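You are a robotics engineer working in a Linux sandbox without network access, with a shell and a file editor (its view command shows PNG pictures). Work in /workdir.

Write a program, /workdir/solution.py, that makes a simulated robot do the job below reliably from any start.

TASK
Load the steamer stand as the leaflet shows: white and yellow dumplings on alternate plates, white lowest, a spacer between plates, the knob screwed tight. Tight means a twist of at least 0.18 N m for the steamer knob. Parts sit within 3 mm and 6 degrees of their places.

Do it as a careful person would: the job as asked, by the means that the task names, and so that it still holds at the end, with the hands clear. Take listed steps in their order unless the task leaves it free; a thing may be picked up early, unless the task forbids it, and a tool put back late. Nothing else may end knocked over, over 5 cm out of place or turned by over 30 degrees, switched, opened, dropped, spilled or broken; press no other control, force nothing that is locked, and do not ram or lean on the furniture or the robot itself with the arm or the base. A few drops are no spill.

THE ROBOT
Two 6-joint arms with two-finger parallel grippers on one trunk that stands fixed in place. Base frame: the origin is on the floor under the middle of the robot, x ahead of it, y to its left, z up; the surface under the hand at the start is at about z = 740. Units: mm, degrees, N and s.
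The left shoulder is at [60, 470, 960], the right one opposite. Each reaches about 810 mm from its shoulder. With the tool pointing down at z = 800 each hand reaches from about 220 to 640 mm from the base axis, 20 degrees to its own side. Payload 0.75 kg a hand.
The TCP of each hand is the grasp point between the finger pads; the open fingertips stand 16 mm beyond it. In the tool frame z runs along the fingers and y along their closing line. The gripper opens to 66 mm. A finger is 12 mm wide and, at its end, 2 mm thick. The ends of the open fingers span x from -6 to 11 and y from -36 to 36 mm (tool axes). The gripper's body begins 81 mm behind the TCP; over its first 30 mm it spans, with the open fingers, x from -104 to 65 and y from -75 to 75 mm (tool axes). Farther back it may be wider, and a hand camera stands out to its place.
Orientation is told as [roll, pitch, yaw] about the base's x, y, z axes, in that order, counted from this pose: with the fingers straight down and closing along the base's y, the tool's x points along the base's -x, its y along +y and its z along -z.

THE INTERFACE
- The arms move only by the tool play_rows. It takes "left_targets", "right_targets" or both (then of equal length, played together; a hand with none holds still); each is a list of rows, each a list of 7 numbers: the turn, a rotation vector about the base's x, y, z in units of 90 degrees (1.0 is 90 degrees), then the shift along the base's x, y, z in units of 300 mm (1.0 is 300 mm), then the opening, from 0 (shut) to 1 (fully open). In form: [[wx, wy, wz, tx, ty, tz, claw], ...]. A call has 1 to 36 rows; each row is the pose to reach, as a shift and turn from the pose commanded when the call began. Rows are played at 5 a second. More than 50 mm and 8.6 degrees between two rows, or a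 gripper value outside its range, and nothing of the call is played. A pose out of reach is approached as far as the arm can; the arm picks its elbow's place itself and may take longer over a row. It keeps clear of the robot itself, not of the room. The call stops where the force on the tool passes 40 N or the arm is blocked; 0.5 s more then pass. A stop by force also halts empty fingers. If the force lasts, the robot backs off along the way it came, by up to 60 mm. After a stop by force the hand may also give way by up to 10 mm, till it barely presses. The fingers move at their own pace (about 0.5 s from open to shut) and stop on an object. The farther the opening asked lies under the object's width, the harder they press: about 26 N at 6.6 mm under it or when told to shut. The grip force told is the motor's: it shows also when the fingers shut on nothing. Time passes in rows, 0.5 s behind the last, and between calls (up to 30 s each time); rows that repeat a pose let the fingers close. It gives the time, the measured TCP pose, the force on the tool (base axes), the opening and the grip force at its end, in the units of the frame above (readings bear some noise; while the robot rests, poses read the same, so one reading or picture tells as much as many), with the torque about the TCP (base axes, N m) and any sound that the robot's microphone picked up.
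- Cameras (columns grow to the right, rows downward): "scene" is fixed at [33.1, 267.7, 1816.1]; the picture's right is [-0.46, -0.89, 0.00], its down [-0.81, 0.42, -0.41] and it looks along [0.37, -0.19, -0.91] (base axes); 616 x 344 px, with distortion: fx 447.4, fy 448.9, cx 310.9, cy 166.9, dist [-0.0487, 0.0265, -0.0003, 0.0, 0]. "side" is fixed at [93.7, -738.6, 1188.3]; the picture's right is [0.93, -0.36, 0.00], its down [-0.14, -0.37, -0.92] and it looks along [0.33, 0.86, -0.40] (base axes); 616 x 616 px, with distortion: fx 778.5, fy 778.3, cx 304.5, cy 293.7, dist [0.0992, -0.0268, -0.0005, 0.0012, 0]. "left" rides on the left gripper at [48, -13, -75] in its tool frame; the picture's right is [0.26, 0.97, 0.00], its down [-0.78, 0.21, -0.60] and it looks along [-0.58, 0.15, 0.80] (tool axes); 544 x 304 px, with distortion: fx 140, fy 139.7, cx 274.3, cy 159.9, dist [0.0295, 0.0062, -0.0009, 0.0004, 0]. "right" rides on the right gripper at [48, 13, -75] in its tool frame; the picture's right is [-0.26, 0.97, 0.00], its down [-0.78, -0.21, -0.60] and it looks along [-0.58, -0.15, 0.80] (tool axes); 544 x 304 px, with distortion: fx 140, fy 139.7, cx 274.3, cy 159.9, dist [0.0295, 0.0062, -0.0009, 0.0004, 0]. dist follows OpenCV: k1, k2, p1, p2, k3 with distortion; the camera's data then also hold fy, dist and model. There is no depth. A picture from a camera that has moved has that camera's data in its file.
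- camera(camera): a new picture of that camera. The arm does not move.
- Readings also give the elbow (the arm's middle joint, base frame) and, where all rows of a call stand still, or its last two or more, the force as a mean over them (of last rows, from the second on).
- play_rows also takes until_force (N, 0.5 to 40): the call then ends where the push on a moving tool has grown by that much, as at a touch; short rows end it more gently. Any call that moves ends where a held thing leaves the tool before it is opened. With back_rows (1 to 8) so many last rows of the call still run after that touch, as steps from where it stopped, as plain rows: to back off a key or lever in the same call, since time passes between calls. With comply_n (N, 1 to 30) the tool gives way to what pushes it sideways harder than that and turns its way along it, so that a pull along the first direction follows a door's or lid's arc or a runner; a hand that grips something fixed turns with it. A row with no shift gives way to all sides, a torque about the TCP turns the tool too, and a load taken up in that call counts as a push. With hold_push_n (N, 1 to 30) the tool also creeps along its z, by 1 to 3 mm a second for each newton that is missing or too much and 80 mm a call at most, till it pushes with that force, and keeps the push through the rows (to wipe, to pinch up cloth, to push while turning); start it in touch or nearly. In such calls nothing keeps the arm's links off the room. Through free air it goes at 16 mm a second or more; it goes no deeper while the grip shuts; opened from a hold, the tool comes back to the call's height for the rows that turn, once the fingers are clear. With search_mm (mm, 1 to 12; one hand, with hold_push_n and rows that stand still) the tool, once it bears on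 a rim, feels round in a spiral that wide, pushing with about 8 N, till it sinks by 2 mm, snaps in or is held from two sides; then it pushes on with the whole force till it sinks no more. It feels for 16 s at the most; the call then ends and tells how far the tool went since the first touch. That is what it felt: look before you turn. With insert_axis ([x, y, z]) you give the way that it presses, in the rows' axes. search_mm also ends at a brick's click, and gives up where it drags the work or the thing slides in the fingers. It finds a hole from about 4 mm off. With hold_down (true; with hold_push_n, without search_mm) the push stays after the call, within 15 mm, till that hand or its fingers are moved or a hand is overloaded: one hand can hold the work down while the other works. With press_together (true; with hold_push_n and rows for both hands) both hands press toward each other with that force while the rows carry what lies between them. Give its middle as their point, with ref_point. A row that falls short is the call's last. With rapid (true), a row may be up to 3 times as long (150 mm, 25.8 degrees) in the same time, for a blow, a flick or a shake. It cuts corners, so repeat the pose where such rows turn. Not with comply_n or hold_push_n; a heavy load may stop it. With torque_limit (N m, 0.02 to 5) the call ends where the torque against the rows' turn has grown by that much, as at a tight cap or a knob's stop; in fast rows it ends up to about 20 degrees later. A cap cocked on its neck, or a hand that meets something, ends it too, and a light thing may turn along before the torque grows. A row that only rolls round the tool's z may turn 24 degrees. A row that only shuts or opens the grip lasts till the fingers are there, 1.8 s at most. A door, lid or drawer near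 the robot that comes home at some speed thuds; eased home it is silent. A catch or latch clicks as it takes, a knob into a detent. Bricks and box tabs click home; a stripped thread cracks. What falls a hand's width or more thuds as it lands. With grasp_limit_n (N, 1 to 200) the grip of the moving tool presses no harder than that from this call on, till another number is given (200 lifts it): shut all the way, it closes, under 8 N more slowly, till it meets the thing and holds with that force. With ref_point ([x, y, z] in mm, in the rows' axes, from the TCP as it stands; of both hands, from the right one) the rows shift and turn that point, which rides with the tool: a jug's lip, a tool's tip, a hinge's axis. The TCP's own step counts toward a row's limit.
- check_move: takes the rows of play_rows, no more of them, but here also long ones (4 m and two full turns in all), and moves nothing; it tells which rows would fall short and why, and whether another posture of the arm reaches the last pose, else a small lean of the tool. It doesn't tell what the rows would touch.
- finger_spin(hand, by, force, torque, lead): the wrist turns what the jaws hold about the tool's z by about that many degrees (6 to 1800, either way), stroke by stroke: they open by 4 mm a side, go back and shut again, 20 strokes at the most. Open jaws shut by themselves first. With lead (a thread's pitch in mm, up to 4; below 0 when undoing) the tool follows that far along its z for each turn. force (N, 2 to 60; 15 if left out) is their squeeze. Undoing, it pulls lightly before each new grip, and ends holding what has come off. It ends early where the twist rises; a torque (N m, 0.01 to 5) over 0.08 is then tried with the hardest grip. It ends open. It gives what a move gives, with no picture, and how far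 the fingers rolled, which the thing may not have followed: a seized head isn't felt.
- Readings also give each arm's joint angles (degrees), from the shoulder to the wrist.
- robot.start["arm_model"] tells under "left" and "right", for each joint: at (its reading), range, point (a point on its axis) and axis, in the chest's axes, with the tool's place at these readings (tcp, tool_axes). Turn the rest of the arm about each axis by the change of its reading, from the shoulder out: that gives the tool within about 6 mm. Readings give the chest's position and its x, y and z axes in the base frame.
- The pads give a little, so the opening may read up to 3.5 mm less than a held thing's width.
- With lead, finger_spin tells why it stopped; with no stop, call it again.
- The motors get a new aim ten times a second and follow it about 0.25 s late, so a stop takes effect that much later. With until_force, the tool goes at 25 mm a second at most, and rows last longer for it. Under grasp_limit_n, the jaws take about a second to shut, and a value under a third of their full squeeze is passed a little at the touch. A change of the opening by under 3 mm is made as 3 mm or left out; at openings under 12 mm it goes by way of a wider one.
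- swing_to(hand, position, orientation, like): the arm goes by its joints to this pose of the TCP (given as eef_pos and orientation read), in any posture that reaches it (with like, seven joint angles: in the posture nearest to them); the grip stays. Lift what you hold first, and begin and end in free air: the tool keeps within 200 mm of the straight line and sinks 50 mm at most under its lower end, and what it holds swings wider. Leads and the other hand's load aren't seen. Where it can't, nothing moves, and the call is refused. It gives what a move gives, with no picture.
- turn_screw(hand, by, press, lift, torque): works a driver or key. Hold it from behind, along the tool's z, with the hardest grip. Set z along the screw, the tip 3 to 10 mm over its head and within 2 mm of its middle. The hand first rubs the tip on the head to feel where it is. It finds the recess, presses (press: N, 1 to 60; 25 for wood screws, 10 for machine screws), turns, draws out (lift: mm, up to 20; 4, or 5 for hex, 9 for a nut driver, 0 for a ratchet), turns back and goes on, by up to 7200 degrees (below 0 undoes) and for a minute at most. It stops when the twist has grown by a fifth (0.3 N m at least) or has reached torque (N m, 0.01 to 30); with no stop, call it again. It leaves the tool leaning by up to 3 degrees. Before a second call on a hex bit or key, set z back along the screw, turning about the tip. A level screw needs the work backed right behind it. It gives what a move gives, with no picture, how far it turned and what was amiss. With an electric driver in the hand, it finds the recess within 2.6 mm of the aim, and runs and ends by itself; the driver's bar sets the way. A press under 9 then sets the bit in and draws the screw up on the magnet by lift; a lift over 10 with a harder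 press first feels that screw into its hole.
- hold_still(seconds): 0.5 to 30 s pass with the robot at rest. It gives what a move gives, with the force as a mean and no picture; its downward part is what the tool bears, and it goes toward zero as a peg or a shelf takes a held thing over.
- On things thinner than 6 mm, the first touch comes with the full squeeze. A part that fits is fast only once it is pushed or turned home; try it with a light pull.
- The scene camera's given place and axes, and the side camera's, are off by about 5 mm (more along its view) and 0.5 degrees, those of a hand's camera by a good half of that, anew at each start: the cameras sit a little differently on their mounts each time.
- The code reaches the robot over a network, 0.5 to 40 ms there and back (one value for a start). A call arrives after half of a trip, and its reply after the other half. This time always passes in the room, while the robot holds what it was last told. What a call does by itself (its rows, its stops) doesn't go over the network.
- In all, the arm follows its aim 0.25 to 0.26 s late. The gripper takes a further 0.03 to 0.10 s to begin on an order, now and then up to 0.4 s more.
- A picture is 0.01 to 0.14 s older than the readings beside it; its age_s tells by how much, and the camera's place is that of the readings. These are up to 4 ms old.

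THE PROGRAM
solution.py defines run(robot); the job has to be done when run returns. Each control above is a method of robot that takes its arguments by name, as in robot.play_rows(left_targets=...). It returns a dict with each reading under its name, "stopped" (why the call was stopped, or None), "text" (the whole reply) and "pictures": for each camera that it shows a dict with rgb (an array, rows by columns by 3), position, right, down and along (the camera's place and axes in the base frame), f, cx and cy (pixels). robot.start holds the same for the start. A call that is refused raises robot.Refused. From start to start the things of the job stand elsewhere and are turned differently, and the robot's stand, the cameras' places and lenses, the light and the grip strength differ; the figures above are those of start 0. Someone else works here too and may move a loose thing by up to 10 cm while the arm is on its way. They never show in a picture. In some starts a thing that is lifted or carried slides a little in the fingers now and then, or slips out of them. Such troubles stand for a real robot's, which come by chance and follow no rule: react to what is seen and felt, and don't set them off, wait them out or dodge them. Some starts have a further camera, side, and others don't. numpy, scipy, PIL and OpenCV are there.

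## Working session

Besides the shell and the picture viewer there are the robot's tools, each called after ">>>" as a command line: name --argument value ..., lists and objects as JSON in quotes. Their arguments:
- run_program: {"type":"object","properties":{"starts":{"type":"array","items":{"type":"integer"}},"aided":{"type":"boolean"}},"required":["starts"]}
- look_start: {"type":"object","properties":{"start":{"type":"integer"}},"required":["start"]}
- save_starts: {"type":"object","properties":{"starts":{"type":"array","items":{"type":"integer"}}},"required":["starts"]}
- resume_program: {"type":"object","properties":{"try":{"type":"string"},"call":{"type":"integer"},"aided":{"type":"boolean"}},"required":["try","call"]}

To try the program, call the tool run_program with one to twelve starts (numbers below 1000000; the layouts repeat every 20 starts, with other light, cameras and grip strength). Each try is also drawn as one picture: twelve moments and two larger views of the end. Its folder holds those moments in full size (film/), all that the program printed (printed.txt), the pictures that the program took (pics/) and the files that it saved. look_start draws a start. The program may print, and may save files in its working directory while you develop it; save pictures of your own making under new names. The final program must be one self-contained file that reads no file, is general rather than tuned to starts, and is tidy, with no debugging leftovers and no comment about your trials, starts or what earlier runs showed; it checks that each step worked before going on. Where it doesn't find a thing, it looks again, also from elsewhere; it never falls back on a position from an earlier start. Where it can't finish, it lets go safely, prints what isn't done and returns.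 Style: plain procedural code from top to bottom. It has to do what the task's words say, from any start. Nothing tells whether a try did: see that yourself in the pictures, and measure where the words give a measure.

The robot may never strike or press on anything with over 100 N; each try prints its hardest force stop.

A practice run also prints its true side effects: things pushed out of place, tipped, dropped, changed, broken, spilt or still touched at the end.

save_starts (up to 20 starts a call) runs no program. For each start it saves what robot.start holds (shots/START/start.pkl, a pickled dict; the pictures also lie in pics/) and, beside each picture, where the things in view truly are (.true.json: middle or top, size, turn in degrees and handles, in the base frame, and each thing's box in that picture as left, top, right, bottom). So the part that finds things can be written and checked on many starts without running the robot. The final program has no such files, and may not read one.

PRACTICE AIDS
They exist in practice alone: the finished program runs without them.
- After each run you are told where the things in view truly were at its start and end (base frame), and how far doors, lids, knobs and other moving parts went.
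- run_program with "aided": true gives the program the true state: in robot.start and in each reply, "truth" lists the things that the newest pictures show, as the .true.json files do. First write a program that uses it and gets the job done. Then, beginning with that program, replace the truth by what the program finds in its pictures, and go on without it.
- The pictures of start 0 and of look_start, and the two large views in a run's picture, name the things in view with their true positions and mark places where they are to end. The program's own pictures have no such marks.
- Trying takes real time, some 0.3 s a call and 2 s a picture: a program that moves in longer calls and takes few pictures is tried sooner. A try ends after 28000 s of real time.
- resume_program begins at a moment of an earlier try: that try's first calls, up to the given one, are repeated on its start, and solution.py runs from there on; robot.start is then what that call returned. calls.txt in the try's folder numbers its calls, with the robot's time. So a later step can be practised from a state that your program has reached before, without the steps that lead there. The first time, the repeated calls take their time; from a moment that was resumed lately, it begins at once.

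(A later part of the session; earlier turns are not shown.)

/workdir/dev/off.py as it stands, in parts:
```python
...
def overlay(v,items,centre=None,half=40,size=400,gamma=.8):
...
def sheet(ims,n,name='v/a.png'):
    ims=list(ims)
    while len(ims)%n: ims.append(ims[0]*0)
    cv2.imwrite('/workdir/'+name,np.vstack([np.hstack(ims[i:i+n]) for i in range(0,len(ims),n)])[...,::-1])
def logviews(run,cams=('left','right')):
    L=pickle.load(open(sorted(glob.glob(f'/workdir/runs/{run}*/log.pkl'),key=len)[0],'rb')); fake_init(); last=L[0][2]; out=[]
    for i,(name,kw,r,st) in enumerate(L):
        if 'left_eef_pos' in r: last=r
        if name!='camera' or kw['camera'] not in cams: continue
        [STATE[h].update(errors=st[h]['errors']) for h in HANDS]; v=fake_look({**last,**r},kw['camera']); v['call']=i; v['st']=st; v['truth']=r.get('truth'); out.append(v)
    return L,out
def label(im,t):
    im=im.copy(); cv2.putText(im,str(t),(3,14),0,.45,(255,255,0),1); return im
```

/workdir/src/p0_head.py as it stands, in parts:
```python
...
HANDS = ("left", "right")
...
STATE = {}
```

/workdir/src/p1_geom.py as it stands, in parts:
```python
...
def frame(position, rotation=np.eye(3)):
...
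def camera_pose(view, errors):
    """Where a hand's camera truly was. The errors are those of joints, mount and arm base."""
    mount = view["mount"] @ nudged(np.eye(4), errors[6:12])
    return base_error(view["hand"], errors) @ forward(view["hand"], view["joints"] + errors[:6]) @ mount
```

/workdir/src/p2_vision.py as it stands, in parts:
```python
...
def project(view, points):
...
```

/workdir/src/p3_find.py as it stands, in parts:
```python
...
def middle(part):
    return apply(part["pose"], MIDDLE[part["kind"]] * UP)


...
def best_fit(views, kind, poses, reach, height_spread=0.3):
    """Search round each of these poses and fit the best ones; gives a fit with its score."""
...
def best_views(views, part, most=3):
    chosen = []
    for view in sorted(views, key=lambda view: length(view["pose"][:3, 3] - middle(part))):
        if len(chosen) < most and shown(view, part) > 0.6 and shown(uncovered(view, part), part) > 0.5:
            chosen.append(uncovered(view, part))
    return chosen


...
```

>>> run_program --starts '[5,7,8,12,13,14,15,16,18,19]'

```text
start 5: the program ran to its end; ended at 158 s after 52 calls; force stops 0; side effects: none; picture: runs/022_start5/film.png
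truly, at the start (base frame, mm): steamer stand middle [520.0, 22.0, 826.0], turned -86.0 degrees; steamer plate middle [366.0, 225.0, 754.0], turned -90.0 degrees; white dumpling middle [379.0, -214.0, 759.0], turned 23.0 degrees; white dumpling middle [376.0, -273.0, 759.0], turned 49.0 degrees; white dumpling middle [372.0, -330.0, 759.0], turned -54.0 degrees; brass spacer middle [397.0, 38.0, 750.0], turned -69.0 degrees; steamer plate middle [561.0, 222.0, 754.0], turned -75.0 degrees; yellow dumpling middle [492.0, -219.0, 759.0], turned 0.0 degrees; yellow dumpling middle [489.0, -275.0, 759.0], turned -159.0 degrees; yellow dumpling middle [487.0, -334.0, 759.0], turned 121.0 degrees; brass spacer middle [414.0, 94.0, 750.0], turned -77.0 degrees; steamer plate middle [366.0, 405.0, 754.0], turned -40.0 degrees; white dumpling middle [435.0, -217.0, 759.0], turned -124.0 degrees; white dumpling middle [432.0, -273.0, 759.0], turned 10.0 degrees; white dumpling middle [429.0, -330.0, 759.0], turned 50.0 degrees; brass spacer middle [329.0, 57.0, 750.0], turned -82.0 degrees
truly, at the end (base frame, mm): steamer stand middle [520.0, 22.0, 826.0], turned -86.0 degrees; steamer plate middle [366.0, 225.0, 754.0], turned -90.0 degrees; white dumpling middle [379.0, -214.0, 759.0], turned 23.0 degrees; white dumpling middle [376.0, -273.0, 759.0], turned 49.0 degrees; white dumpling middle [372.0, -330.0, 759.0], turned -54.0 degrees; brass spacer middle [397.0, 38.0, 750.0], turned -69.0 degrees; steamer plate middle [561.0, 222.0, 754.0], turned -75.0 degrees; yellow dumpling middle [492.0, -219.0, 759.0], turned 0.0 degrees; yellow dumpling middle [489.0, -275.0, 759.0], turned -159.0 degrees; yellow dumpling middle [487.0, -334.0, 759.0], turned 121.0 degrees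; brass spacer middle [414.0, 94.0, 750.0], turned -77.0 degrees; steamer plate middle [366.0, 405.0, 754.0], turned -40.0 degrees; white dumpling middle [435.0, -217.0, 759.0], turned -124.0 degrees; white dumpling middle [432.0, -273.0, 759.0], turned 10.0 degrees; white dumpling middle [429.0, -330.0, 759.0], turned 50.0 degrees; brass spacer middle [329.0, 57.0, 750.0], turned -82.0 degrees
Lying: []
calls 53 pics 25 cpu 80

start 7: the program ran to its end; ended at 157 s after 52 calls; force stops 0; side effects: none; picture: runs/022_start7/film.png
truly, at the start (base frame, mm): steamer stand middle [489.0, 14.0, 826.0], turned -72.0 degrees; steamer plate middle [366.0, 225.0, 754.0], turned -90.0 degrees; white dumpling middle [331.0, -194.0, 759.0], turned 33.0 degrees; white dumpling middle [340.0, -253.0, 759.0], turned 59.0 degrees; white dumpling middle [346.0, -310.0, 759.0], turned -43.0 degrees; brass spacer middle [301.0, 84.0, 750.0], turned -90.0 degrees; steamer plate middle [548.0, 225.0, 754.0], turned -65.0 degrees; yellow dumpling middle [443.0, -178.0, 759.0], turned 11.0 degrees; yellow dumpling middle [451.0, -234.0, 759.0], turned -149.0 degrees; yellow dumpling middle [460.0, -293.0, 759.0], turned 131.0 degrees; brass spacer middle [372.0, 111.0, 750.0], turned -11.0 degrees; steamer plate middle [365.0, 442.0, 754.0], turned -40.0 degrees; white dumpling middle [387.0, -187.0, 759.0], turned -114.0 degrees; white dumpling middle [395.0, -243.0, 759.0], turned 21.0 degrees; white dumpling middle [402.0, -300.0, 759.0], turned 60.0 degrees; brass spacer middle [359.0, 26.0, 750.0], turned 64.0 degrees
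truly, at the end (base frame, mm): steamer stand middle [489.0, 14.0, 826.0], turned -72.0 degrees; steamer plate middle [366.0, 225.0, 754.0], turned -90.0 degrees; white dumpling middle [331.0, -194.0, 759.0], turned 33.0 degrees; white dumpling middle [340.0, -253.0, 759.0], turned 59.0 degrees; white dumpling middle [346.0, -310.0, 759.0], turned -43.0 degrees; brass spacer middle [301.0, 84.0, 750.0], turned -90.0 degrees; steamer plate middle [548.0, 225.0, 754.0], turned -65.0 degrees; yellow dumpling middle [443.0, -178.0, 759.0], turned 11.0 degrees; yellow dumpling middle [451.0, -234.0, 759.0], turned -149.0 degrees; yellow dumpling middle [460.0, -293.0, 759.0], turned 131.0 degrees; brass spacer middle [372.0, 111.0, 750.0], turned -11.0 degrees; steamer plate middle [365.0, 442.0, 754.0], turned -40.0 degrees; white dumpling middle [387.0, -187.0, 759.0], turned -114.0 degrees; white dumpling middle [395.0, -243.0, 759.0], turned 21.0 degrees; white dumpling middle [402.0, -300.0, 759.0], turned 60.0 degrees; brass spacer middle [359.0, 26.0, 750.0], turned 64.0 degrees
Lying: []
calls 53 pics 25 cpu 118

start 8: the program ran to its end; ended at 156 s after 52 calls; force stops 0; side effects: none; picture: runs/022_start8/film.png
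truly, at the start (base frame, mm): steamer stand middle [524.0, -31.0, 826.0], turned -75.0 degrees; steamer plate middle [416.0, 175.0, 754.0], turned -90.0 degrees; white dumpling middle [503.0, -198.0, 759.0], turned 6.0 degrees; white dumpling middle [483.0, -254.0, 759.0], turned 32.0 degrees; white dumpling middle [463.0, -307.0, 759.0], turned -71.0 degrees; brass spacer middle [328.0, -49.0, 750.0], turned -83.0 degrees; steamer plate middle [598.0, 175.0, 754.0], turned -65.0 degrees; yellow dumpling middle [610.0, -235.0, 759.0], turned -17.0 degrees; yellow dumpling middle [591.0, -289.0, 759.0], turned -176.0 degrees; yellow dumpling middle [572.0, -345.0, 759.0], turned 104.0 degrees; brass spacer middle [416.0, -67.0, 750.0], turned -79.0 degrees; steamer plate middle [414.0, 361.0, 754.0], turned -36.0 degrees; white dumpling middle [556.0, -217.0, 759.0], turned -141.0 degrees; white dumpling middle [537.0, -270.0, 759.0], turned -7.0 degrees; white dumpling middle [517.0, -324.0, 759.0], turned 33.0 degrees; brass spacer middle [398.0, 30.0, 750.0], turned 103.0 degrees
truly, at the end (base frame, mm): steamer stand middle [524.0, -31.0, 826.0], turned -75.0 degrees; steamer plate middle [416.0, 175.0, 754.0], turned -90.0 degrees; white dumpling middle [503.0, -198.0, 759.0], turned 6.0 degrees; white dumpling middle [483.0, -254.0, 759.0], turned 32.0 degrees; white dumpling middle [463.0, -307.0, 759.0], turned -71.0 degrees; brass spacer middle [328.0, -49.0, 750.0], turned -83.0 degrees; steamer plate middle [598.0, 175.0, 754.0], turned -65.0 degrees; yellow dumpling middle [610.0, -235.0, 759.0], turned -17.0 degrees; yellow dumpling middle [591.0, -289.0, 759.0], turned -176.0 degrees; yellow dumpling middle [572.0, -345.0, 759.0], turned 104.0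 degrees; brass spacer middle [416.0, -67.0, 750.0], turned -79.0 degrees; steamer plate middle [414.0, 361.0, 754.0], turned -36.0 degrees; white dumpling middle [556.0, -217.0, 759.0], turned -141.0 degrees; white dumpling middle [537.0, -270.0, 759.0], turned -7.0 degrees; white dumpling middle [517.0, -324.0, 759.0], turned 33.0 degrees; brass spacer middle [398.0, 30.0, 750.0], turned 103.0 degrees
Mishap: a knob is not in sight.
Lying: []
calls 53 pics 25 cpu 119

start 12: the program ran to its end; ended at 158 s after 52 calls; force stops 0; side effects: none; picture: runs/022_start12/film.png
truly, at the start (base frame, mm): steamer stand middle [472.0, 29.0, 826.0], turned -101.0 degrees; steamer plate middle [366.0, 225.0, 754.0], turned -90.0 degrees; white dumpling middle [384.0, -237.0, 759.0], turned 54.0 degrees; white dumpling middle [413.0, -289.0, 759.0], turned 80.0 degrees; white dumpling middle [438.0, -340.0, 759.0], turned -23.0 degrees; brass spacer middle [294.0, 20.0, 750.0], turned -74.0 degrees; steamer plate middle [548.0, 225.0, 754.0], turned -65.0 degrees; yellow dumpling middle [483.0, -183.0, 759.0], turned 31.0 degrees; yellow dumpling middle [511.0, -232.0, 759.0], turned -128.0 degrees; yellow dumpling middle [539.0, -284.0, 759.0], turned 152.0 degrees; brass spacer middle [319.0, 100.0, 750.0], turned 70.0 degrees; steamer plate middle [366.0, 436.0, 754.0], turned -41.0 degrees; white dumpling middle [434.0, -210.0, 759.0], turned -93.0 degrees; white dumpling middle [461.0, -260.0, 759.0], turned 41.0 degrees; white dumpling middle [488.0, -311.0, 759.0], turned 81.0 degrees; brass spacer middle [361.0, 50.0, 750.0], turned -103.0 degrees
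truly, at the end (base frame, mm): steamer stand middle [472.0, 29.0, 826.0], turned -101.0 degrees; steamer plate middle [366.0, 225.0, 754.0], turned -90.0 degrees; white dumpling middle [384.0, -237.0, 759.0], turned 54.0 degrees; white dumpling middle [413.0, -289.0, 759.0], turned 80.0 degrees; white dumpling middle [438.0, -340.0, 759.0], turned -23.0 degrees; brass spacer middle [294.0, 20.0, 750.0], turned -74.0 degrees; steamer plate middle [548.0, 225.0, 754.0], turned -65.0 degrees; yellow dumpling middle [483.0, -183.0, 759.0], turned 31.0 degrees; yellow dumpling middle [511.0, -232.0, 759.0], turned -128.0 degrees; yellow dumpling middle [539.0, -284.0, 759.0], turned 152.0 degrees; brass spacer middle [319.0, 100.0, 750.0], turned 70.0 degrees; steamer plate middle [366.0, 436.0, 754.0], turned -41.0 degrees; white dumpling middle [434.0, -210.0, 759.0], turned -93.0 degrees; white dumpling middle [461.0, -260.0, 759.0], turned 41.0 degrees; white dumpling middle [488.0, -311.0, 759.0], turned 81.0 degrees; brass spacer middle [361.0, 50.0, 750.0], turned -103.0 degrees
Mishap: a knob is not in sight.
Lying: []
calls 53 pics 25 cpu 120

start 13: the program ran to its end; ended at 156 s after 52 calls; force stops 0; side effects: none; picture: runs/022_start13/film.png
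truly, at the start (base frame, mm): steamer stand middle [530.0, -54.0, 826.0], turned 43.0 degrees; steamer plate middle [407.0, 166.0, 754.0], turned -84.0 degrees; white dumpling middle [430.0, -238.0, 759.0], turned 13.0 degrees; white dumpling middle [418.0, -296.0, 759.0], turned 39.0 degrees; white dumpling middle [405.0, -351.0, 759.0], turned -63.0 degrees; brass spacer middle [341.0, 41.0, 750.0], turned -58.0 degrees; steamer plate middle [622.0, 159.0, 754.0], turned -65.0 degrees; yellow dumpling middle [541.0, -261.0, 759.0], turned -9.0 degrees; yellow dumpling middle [530.0, -316.0, 759.0], turned -168.0 degrees; yellow dumpling middle [518.0, -374.0, 759.0], turned 111.0 degrees; brass spacer middle [408.0, -15.0, 750.0], turned -70.0 degrees; steamer plate middle [405.0, 355.0, 754.0], turned -40.0 degrees; white dumpling middle [486.0, -250.0, 759.0], turned -133.0 degrees; white dumpling middle [473.0, -305.0, 759.0], turned 1.0 degrees; white dumpling middle [461.0, -361.0, 759.0], turned 41.0 degrees; brass spacer middle [338.0, -53.0, 750.0], turned -92.0 degrees
truly, at the end (base frame, mm): steamer stand middle [530.0, -54.0, 826.0], turned 43.0 degrees; steamer plate middle [407.0, 166.0, 754.0], turned -84.0 degrees; white dumpling middle [430.0, -238.0, 759.0], turned 13.0 degrees; white dumpling middle [418.0, -296.0, 759.0], turned 39.0 degrees; white dumpling middle [405.0, -351.0, 759.0], turned -63.0 degrees; brass spacer middle [341.0, 41.0, 750.0], turned -58.0 degrees; steamer plate middle [622.0, 159.0, 754.0], turned -65.0 degrees; yellow dumpling middle [541.0, -261.0, 759.0], turned -9.0 degrees; yellow dumpling middle [530.0, -316.0, 759.0], turned -168.0 degrees; yellow dumpling middle [518.0, -374.0, 759.0], turned 111.0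 degrees; brass spacer middle [408.0, -15.0, 750.0], turned -70.0 degrees; steamer plate middle [405.0, 355.0, 754.0], turned -40.0 degrees; white dumpling middle [486.0, -250.0, 759.0], turned -133.0 degrees; white dumpling middle [473.0, -305.0, 759.0], turned 1.0 degrees; white dumpling middle [461.0, -361.0, 759.0], turned 41.0 degrees; brass spacer middle [338.0, -53.0, 750.0], turned -92.0 degrees
Lying: []
calls 53 pics 25 cpu 82

start 14: the program ran to its end; ended at 158 s after 52 calls; force stops 0; side effects: none; picture: runs/022_start14/film.png
truly, at the start (base frame, mm): steamer stand middle [426.0, -49.0, 826.0], turned -60.0 degrees; steamer plate middle [306.0, 169.0, 754.0], turned -94.0 degrees; white dumpling middle [407.0, -224.0, 759.0], turned -1.0 degrees; white dumpling middle [381.0, -277.0, 759.0], turned 25.0 degrees; white dumpling middle [355.0, -328.0, 759.0], turned -77.0 degrees; brass spacer middle [264.0, 55.0, 750.0], turned -80.0 degrees; steamer plate middle [513.0, 164.0, 754.0], turned -70.0 degrees; yellow dumpling middle [509.0, -273.0, 759.0], turned -23.0 degrees; yellow dumpling middle [485.0, -324.0, 759.0], turned 178.0 degrees; yellow dumpling middle [460.0, -377.0, 759.0], turned 97.0 degrees; brass spacer middle [305.0, 55.0, 750.0], turned -103.0 degrees; steamer plate middle [310.0, 384.0, 754.0], turned -40.0 degrees; white dumpling middle [458.0, -249.0, 759.0], turned -147.0 degrees; white dumpling middle [433.0, -299.0, 759.0], turned -13.0 degrees; white dumpling middle [408.0, -351.0, 759.0], turned 27.0 degrees; brass spacer middle [249.0, -22.0, 750.0], turned -67.0 degrees
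truly, at the end (base frame, mm): steamer stand middle [426.0, -49.0, 826.0], turned -60.0 degrees; steamer plate middle [306.0, 169.0, 754.0], turned -94.0 degrees; white dumpling middle [407.0, -224.0, 759.0], turned -1.0 degrees; white dumpling middle [381.0, -277.0, 759.0], turned 25.0 degrees; white dumpling middle [355.0, -328.0, 759.0], turned -77.0 degrees; brass spacer middle [264.0, 55.0, 750.0], turned -80.0 degrees; steamer plate middle [513.0, 164.0, 754.0], turned -70.0 degrees; yellow dumpling middle [509.0, -273.0, 759.0], turned -23.0 degrees; yellow dumpling middle [485.0, -324.0, 759.0], turned 178.0 degrees; yellow dumpling middle [460.0, -377.0, 759.0], turned 97.0 degrees; brass spacer middle [305.0, 55.0, 750.0], turned -103.0 degrees; steamer plate middle [310.0, 384.0, 754.0], turned -40.0 degrees; white dumpling middle [458.0, -249.0, 759.0], turned -147.0 degrees; white dumpling middle [433.0, -299.0, 759.0], turned -13.0 degrees; white dumpling middle [408.0, -351.0, 759.0], turned 27.0 degrees; brass spacer middle [249.0, -22.0, 750.0], turned -67.0 degrees
Lying: []
calls 53 pics 25 cpu 84

start 15: the program ran to its end; ended at 158 s after 52 calls; force stops 0; side effects: none; picture: runs/022_start15/film.png
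truly, at the start (base frame, mm): steamer stand middle [550.0, 32.0, 826.0], turned -81.0 degrees; steamer plate middle [416.0, 225.0, 754.0], turned -90.0 degrees; white dumpling middle [455.0, -188.0, 759.0], turned 14.0 degrees; white dumpling middle [443.0, -246.0, 759.0], turned 40.0 degrees; white dumpling middle [430.0, -301.0, 759.0], turned -63.0 degrees; brass spacer middle [369.0, 123.0, 750.0], turned 159.0 degrees; steamer plate middle [604.0, 220.0, 754.0], turned -71.0 degrees; yellow dumpling middle [565.0, -210.0, 759.0], turned -9.0 degrees; yellow dumpling middle [554.0, -266.0, 759.0], turned -168.0 degrees; yellow dumpling middle [543.0, -324.0, 759.0], turned 112.0 degrees; brass spacer middle [440.0, -78.0, 750.0], turned -110.0 degrees; steamer plate middle [415.0, 429.0, 754.0], turned -45.0 degrees; white dumpling middle [510.0, -200.0, 759.0], turned -133.0 degrees; white dumpling middle [498.0, -255.0, 759.0], turned 1.0 degrees; white dumpling middle [486.0, -311.0, 759.0], turned 41.0 degrees; brass spacer middle [424.0, 23.0, 750.0], turned -63.0 degrees
truly, at the end (base frame, mm): steamer stand middle [550.0, 32.0, 826.0], turned -81.0 degrees; steamer plate middle [416.0, 225.0, 754.0], turned -90.0 degrees; white dumpling middle [455.0, -188.0, 759.0], turned 14.0 degrees; white dumpling middle [443.0, -246.0, 759.0], turned 40.0 degrees; white dumpling middle [430.0, -301.0, 759.0], turned -63.0 degrees; brass spacer middle [369.0, 123.0, 750.0], turned 159.0 degrees; steamer plate middle [604.0, 220.0, 754.0], turned -71.0 degrees; yellow dumpling middle [565.0, -210.0, 759.0], turned -9.0 degrees; yellow dumpling middle [554.0, -266.0, 759.0], turned -168.0 degrees; yellow dumpling middle [543.0, -324.0, 759.0], turned 112.0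 degrees; brass spacer middle [440.0, -78.0, 750.0], turned -110.0 degrees; steamer plate middle [415.0, 429.0, 754.0], turned -45.0 degrees; white dumpling middle [510.0, -200.0, 759.0], turned -133.0 degrees; white dumpling middle [498.0, -255.0, 759.0], turned 1.0 degrees; white dumpling middle [486.0, -311.0, 759.0], turned 41.0 degrees; brass spacer middle [424.0, 23.0, 750.0], turned -63.0 degrees
Lying: []
calls 53 pics 25 cpu 81

start 16: the program ran to its end; ended at 157 s after 52 calls; force stops 0; side effects: none; picture: runs/022_start16/film.png
truly, at the start (base frame, mm): steamer stand middle [419.0, 24.0, 826.0], turned -93.0 degrees; steamer plate middle [266.0, 225.0, 754.0], turned -90.0 degrees; white dumpling middle [309.0, -120.0, 759.0], turned 23.0 degrees; white dumpling middle [307.0, -180.0, 759.0], turned 49.0 degrees; white dumpling middle [303.0, -236.0, 759.0], turned -53.0 degrees; brass spacer middle [265.0, 65.0, 750.0], turned 23.0 degrees; steamer plate middle [454.0, 226.0, 754.0], turned -71.0 degrees; yellow dumpling middle [422.0, -124.0, 759.0], turned 1.0 degrees; yellow dumpling middle [420.0, -181.0, 759.0], turned -159.0 degrees; yellow dumpling middle [419.0, -240.0, 759.0], turned 121.0 degrees; brass spacer middle [316.0, 69.0, 750.0], turned -115.0 degrees; steamer plate middle [266.0, 405.0, 754.0], turned -40.0 degrees; white dumpling middle [366.0, -123.0, 759.0], turned -124.0 degrees; white dumpling middle [363.0, -179.0, 759.0], turned 11.0 degrees; white dumpling middle [360.0, -236.0, 759.0], turned 50.0 degrees; brass spacer middle [222.0, -9.0, 750.0], turned -61.0 degrees
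truly, at the end (base frame, mm): steamer stand middle [419.0, 24.0, 826.0], turned -93.0 degrees; steamer plate middle [266.0, 225.0, 754.0], turned -90.0 degrees; white dumpling middle [309.0, -120.0, 759.0], turned 23.0 degrees; white dumpling middle [307.0, -180.0, 759.0], turned 49.0 degrees; white dumpling middle [303.0, -236.0, 759.0], turned -53.0 degrees; brass spacer middle [265.0, 65.0, 750.0], turned 23.0 degrees; steamer plate middle [454.0, 226.0, 754.0], turned -71.0 degrees; yellow dumpling middle [422.0, -124.0, 759.0], turned 1.0 degrees; yellow dumpling middle [420.0, -181.0, 759.0], turned -159.0 degrees; yellow dumpling middle [419.0, -240.0, 759.0], turned 121.0 degrees; brass spacer middle [316.0, 69.0, 750.0], turned -115.0 degrees; steamer plate middle [266.0, 405.0, 754.0], turned -40.0 degrees; white dumpling middle [366.0, -123.0, 759.0], turned -124.0 degrees; white dumpling middle [363.0, -179.0, 759.0], turned 11.0 degrees; white dumpling middle [360.0, -236.0, 759.0], turned 50.0 degrees; brass spacer middle [222.0, -9.0, 750.0], turned -61.0 degrees
Lying: []
calls 53 pics 25 cpu 79

start 18: the program ran to its end; ended at 158 s after 52 calls; force stops 0; side effects: none; picture: runs/022_start18/film.png
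truly, at the start (base frame, mm): steamer stand middle [484.0, -32.0, 826.0], turned -100.0 degrees; steamer plate middle [316.0, 175.0, 754.0], turned -90.0 degrees; white dumpling middle [392.0, -216.0, 759.0], turned 32.0 degrees; white dumpling middle [399.0, -276.0, 759.0], turned 58.0 degrees; white dumpling middle [404.0, -332.0, 759.0], turned -44.0 degrees; brass spacer middle [250.0, 35.0, 750.0], turned 132.0 degrees; steamer plate middle [503.0, 173.0, 754.0], turned -64.0 degrees; yellow dumpling middle [504.0, -203.0, 759.0], turned 10.0 degrees; yellow dumpling middle [511.0, -259.0, 759.0], turned -150.0 degrees; yellow dumpling middle [518.0, -318.0, 759.0], turned 130.0 degrees; brass spacer middle [356.0, -39.0, 750.0], turned -46.0 degrees; steamer plate middle [316.0, 355.0, 754.0], turned -40.0 degrees; white dumpling middle [448.0, -210.0, 759.0], turned -115.0 degrees; white dumpling middle [454.0, -266.0, 759.0], turned 20.0 degrees; white dumpling middle [460.0, -323.0, 759.0], turned 59.0 degrees; brass spacer middle [326.0, -87.0, 750.0], turned -146.0 degrees
truly, at the end (base frame, mm): steamer stand middle [484.0, -32.0, 826.0], turned -100.0 degrees; steamer plate middle [316.0, 175.0, 754.0], turned -90.0 degrees; white dumpling middle [392.0, -216.0, 759.0], turned 32.0 degrees; white dumpling middle [399.0, -276.0, 759.0], turned 58.0 degrees; white dumpling middle [404.0, -332.0, 759.0], turned -44.0 degrees; brass spacer middle [250.0, 35.0, 750.0], turned 132.0 degrees; steamer plate middle [503.0, 173.0, 754.0], turned -64.0 degrees; yellow dumpling middle [504.0, -203.0, 759.0], turned 10.0 degrees; yellow dumpling middle [511.0, -259.0, 759.0], turned -150.0 degrees; yellow dumpling middle [518.0, -318.0, 759.0], turned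 130.0 degrees; brass spacer middle [356.0, -39.0, 750.0], turned -46.0 degrees; steamer plate middle [316.0, 355.0, 754.0], turned -40.0 degrees; white dumpling middle [448.0, -210.0, 759.0], turned -115.0 degrees; white dumpling middle [454.0, -266.0, 759.0], turned 20.0 degrees; white dumpling middle [460.0, -323.0, 759.0], turned 59.0 degrees; brass spacer middle [326.0, -87.0, 750.0], turned -146.0 degrees
Mishap: a knob is not in sight.
Lying: []
calls 53 pics 25 cpu 130

start 19: the program ran to its end; ended at 156 s after 52 calls; force stops 0; side effects: none; picture: runs/022_start19/film.png
truly, at the start (base frame, mm): steamer stand middle [514.0, 45.0, 826.0], turned -102.0 degrees; steamer plate middle [360.0, 263.0, 754.0], turned -92.0 degrees; white dumpling middle [371.0, -128.0, 759.0], turned 4.0 degrees; white dumpling middle [349.0, -184.0, 759.0], turned 30.0 degrees; white dumpling middle [328.0, -237.0, 759.0], turned -72.0 degrees; brass spacer middle [382.0, 66.0, 750.0], turned -129.0 degrees; steamer plate middle [547.0, 264.0, 754.0], turned -70.0 degrees; yellow dumpling middle [476.0, -169.0, 759.0], turned -18.0 degrees; yellow dumpling middle [456.0, -222.0, 759.0], turned -177.0 degrees; yellow dumpling middle [436.0, -277.0, 759.0], turned 102.0 degrees; brass spacer middle [384.0, 112.0, 750.0], turned -93.0 degrees; steamer plate middle [353.0, 468.0, 754.0], turned -40.0 degrees; white dumpling middle [423.0, -149.0, 759.0], turned -142.0 degrees; white dumpling middle [403.0, -202.0, 759.0], turned -8.0 degrees; white dumpling middle [382.0, -255.0, 759.0], turned 32.0 degrees; brass spacer middle [390.0, -32.0, 750.0], turned -83.0 degrees
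truly, at the end (base frame, mm): steamer stand middle [514.0, 45.0, 826.0], turned -102.0 degrees; steamer plate middle [360.0, 263.0, 754.0], turned -92.0 degrees; white dumpling middle [371.0, -128.0, 759.0], turned 4.0 degrees; white dumpling middle [349.0, -184.0, 759.0], turned 30.0 degrees; white dumpling middle [328.0, -237.0, 759.0], turned -72.0 degrees; brass spacer middle [382.0, 66.0, 750.0], turned -129.0 degrees; steamer plate middle [547.0, 264.0, 754.0], turned -70.0 degrees; yellow dumpling middle [476.0, -169.0, 759.0], turned -18.0 degrees; yellow dumpling middle [456.0, -222.0, 759.0], turned -177.0 degrees; yellow dumpling middle [436.0, -277.0, 759.0], turned 102.0 degrees; brass spacer middle [384.0, 112.0, 750.0], turned -93.0 degrees; steamer plate middle [353.0, 468.0, 754.0], turned -40.0 degrees; white dumpling middle [423.0, -149.0, 759.0], turned -142.0 degrees; white dumpling middle [403.0, -202.0, 759.0], turned -8.0 degrees; white dumpling middle [382.0, -255.0, 759.0], turned 32.0 degrees; brass spacer middle [390.0, -32.0, 750.0], turned -83.0 degrees
Lying: []
calls 53 pics 25 cpu 82
```

```bash
cd /workdir && grep -H "find knob\|find spacer" runs/022_*/trace.txt | cut -c10-150; python - <<'E'
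import cv2,numpy as np
ims=[cv2.resize(cv2.imread(f'shots/{s}/pics/000_scene.png'),None,fx=1.1,fy=1.1) for s in (8,12,18,7)]
cv2.imwrite('v/a.png',np.vstack([np.hstack(ims[:2]),np.hstack(ims[2:])]))
E
```

```text
start12/trace.txt:  find knob (151,203,753)0.21L (441,-338,753)0.21L (793,-6,753)0.12L
start12/trace.txt:  find spacer (320,100,750)0.73 (295,19,750)0.73 (363,49,749)0.73 (710,9,749)0.18L
start12/trace.txt:  find knob (150,189,753)0.25L (241,-159,753)0.22L (444,-330,753)0.20L
start13/trace.txt:  find knob (371,-115,765)0.90 (456,-510,753)0.26L (293,-59,766)0.11
start13/trace.txt:  find spacer (341,42,749)0.79 (408,-13,749)0.66 (337,-52,749)0.61 (461,-555,749)0.31L (819,-151,748)0.22L
start14/trace.txt:  find knob (295,-38,766)0.59 (755,-37,753)0.28L (192,203,753)0.23L
start14/trace.txt:  find spacer (305,59,750)0.81 (249,-19,749)0.79 (264,58,750)0.79 (676,-30,748)0.26L (783,-109,750)0.13
start15/trace.txt:  find knob (381,32,765)0.90 (782,55,748)0.23L (295,-22,765)0.20
start15/trace.txt:  find spacer (427,21,749)0.68 (443,-79,750)0.65 (372,122,749)0.65 (764,-135,749)0.18L (751,-162,748)0.11L
start16/trace.txt:  find knob (224,-82,766)0.88 (169,-100,753)0.25L (168,150,753)0.07L
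start16/trace.txt:  find spacer (317,70,749)0.89 (266,66,749)0.85 (223,-7,749)0.75 (657,-92,748)0.21L (631,-40,748)0.20L
start18/trace.txt:  find knob (261,-145,766)0.41 (733,21,753)0.20L (151,123,753)0.19L
start18/trace.txt:  find spacer (250,34,749)0.81 (325,-88,749)0.66 (356,-41,749)0.64 (732,-149,748)0.30L (668,-147,749)0.19L
start18/trace.txt:  find knob (187,-3,748)0.33L (187,-28,747)0.27L (662,210,753)0.26L
start19/trace.txt:  find knob (283,-10,765)0.89 (335,-210,753)0.26L (242,-177,753)0.18L
start19/trace.txt:  find spacer (383,111,749)0.79 (381,63,749)0.72 (389,-34,749)0.59 (752,-41,748)0.28L (710,-21,748)0.25L
start5/trace.txt:  find knob (324,-71,765)0.84 (244,-11,753)0.19L (216,15,753)0.17L
start5/trace.txt:  find spacer (400,39,749)0.82 (416,96,749)0.82 (332,58,749)0.72 (735,-76,748)0.22L (726,-118,749)0.12L
start7/trace.txt:  find knob (345,-68,765)0.19 (253,-176,753)0.15L (247,29,753)0.13L
start7/trace.txt:  find spacer (379,113,750)0.82 (367,27,749)0.79 (308,86,750)0.75 (765,-67,748)0.29L (769,-30,748)0.25L
start7/trace.txt:  find knob (341,-62,765)0.90 (471,614,753)0.38L (155,165,753)0.18L
start8/trace.txt:  find knob (350,-93,766)0.34 (293,197,753)0.22L (295,77,753)0.17L
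start8/trace.txt:  find spacer (400,27,749)0.81 (417,-69,749)0.73 (329,-50,749)0.71 (800,-214,749)0.26L (777,-41,749)0.23L
start8/trace.txt:  find knob (597,582,753)0.25L (582,581,753)0.22L (289,258,753)0.19L
```

View /workdir/v/a.png

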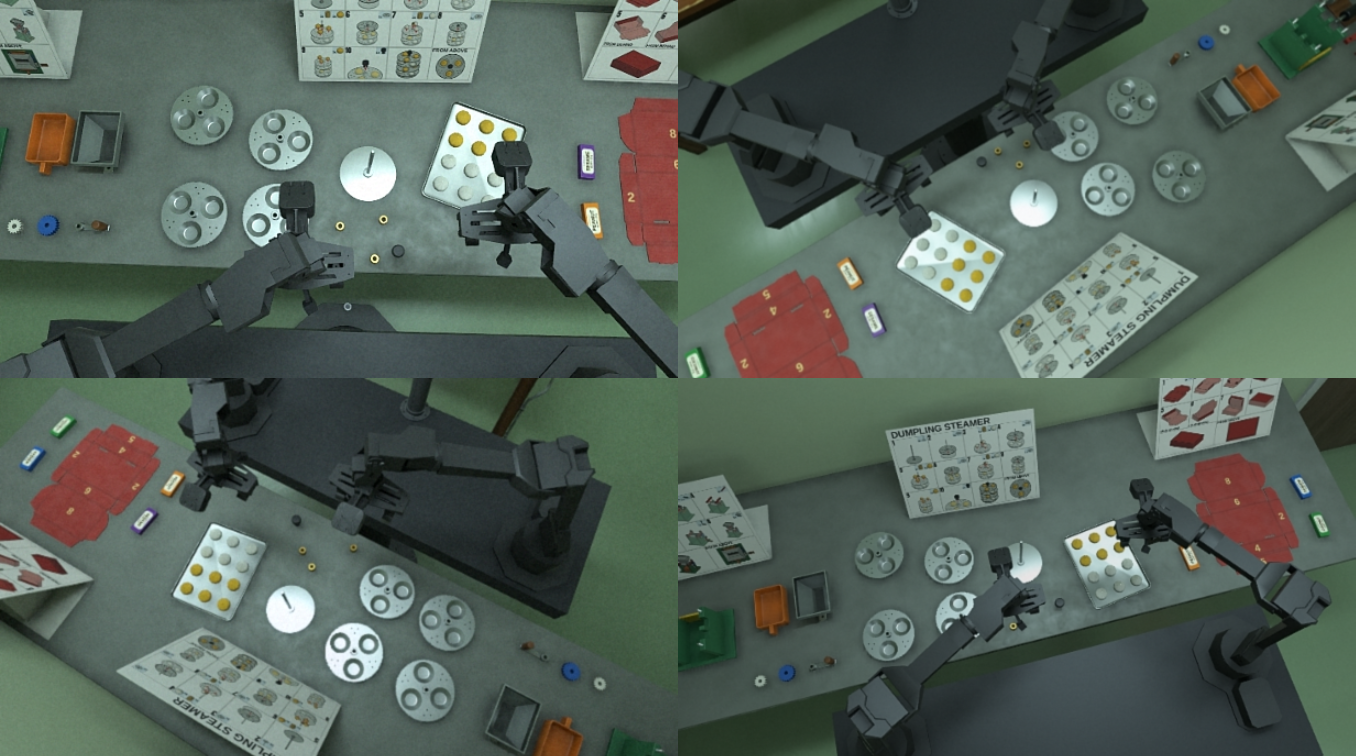

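```bash
cd /workdir && cat >> dev/off.py <<'E'
def surveyed(run):
    """views of a run's first survey, with the final calibration and state"""
    L,V=logviews(run); 
    k=next(i for i,v in enumerate(V) if i>=24); st=V[k]['st']
    if 'full' in st: STATE.update(st['full'])
    else: STATE['parts']=st['parts']; [STATE[h].update(errors=st[h]['errors']) for h in HANDS]
    for v in V[:24]: v['pose']=camera_pose(v,STATE[v['hand']]['errors'])
    return V[:24]
E
python - <<'E'
exec(open('dev/off.py').read())
ims=[]
for run,p in (('022_start8',(350,-93)),('022_start18',(261,-145)),('022_start12',(318,-30))):
    V=surveyed(run); part={'kind':'knob','pose':frame([*p,740])}
    for v in best_views(V,part,7):
        f=best_fit([v],'knob',[part['pose']],20 if '12' in run else 4)
        ims.append(label(overlay(v,[],project(v,middle(f)),30,200),'%d %.2f %d %d'%(v['call'],f['score'],*f['pose'][:2,3])))
sheet(ims,7)
E
```

```text
(no output)
```

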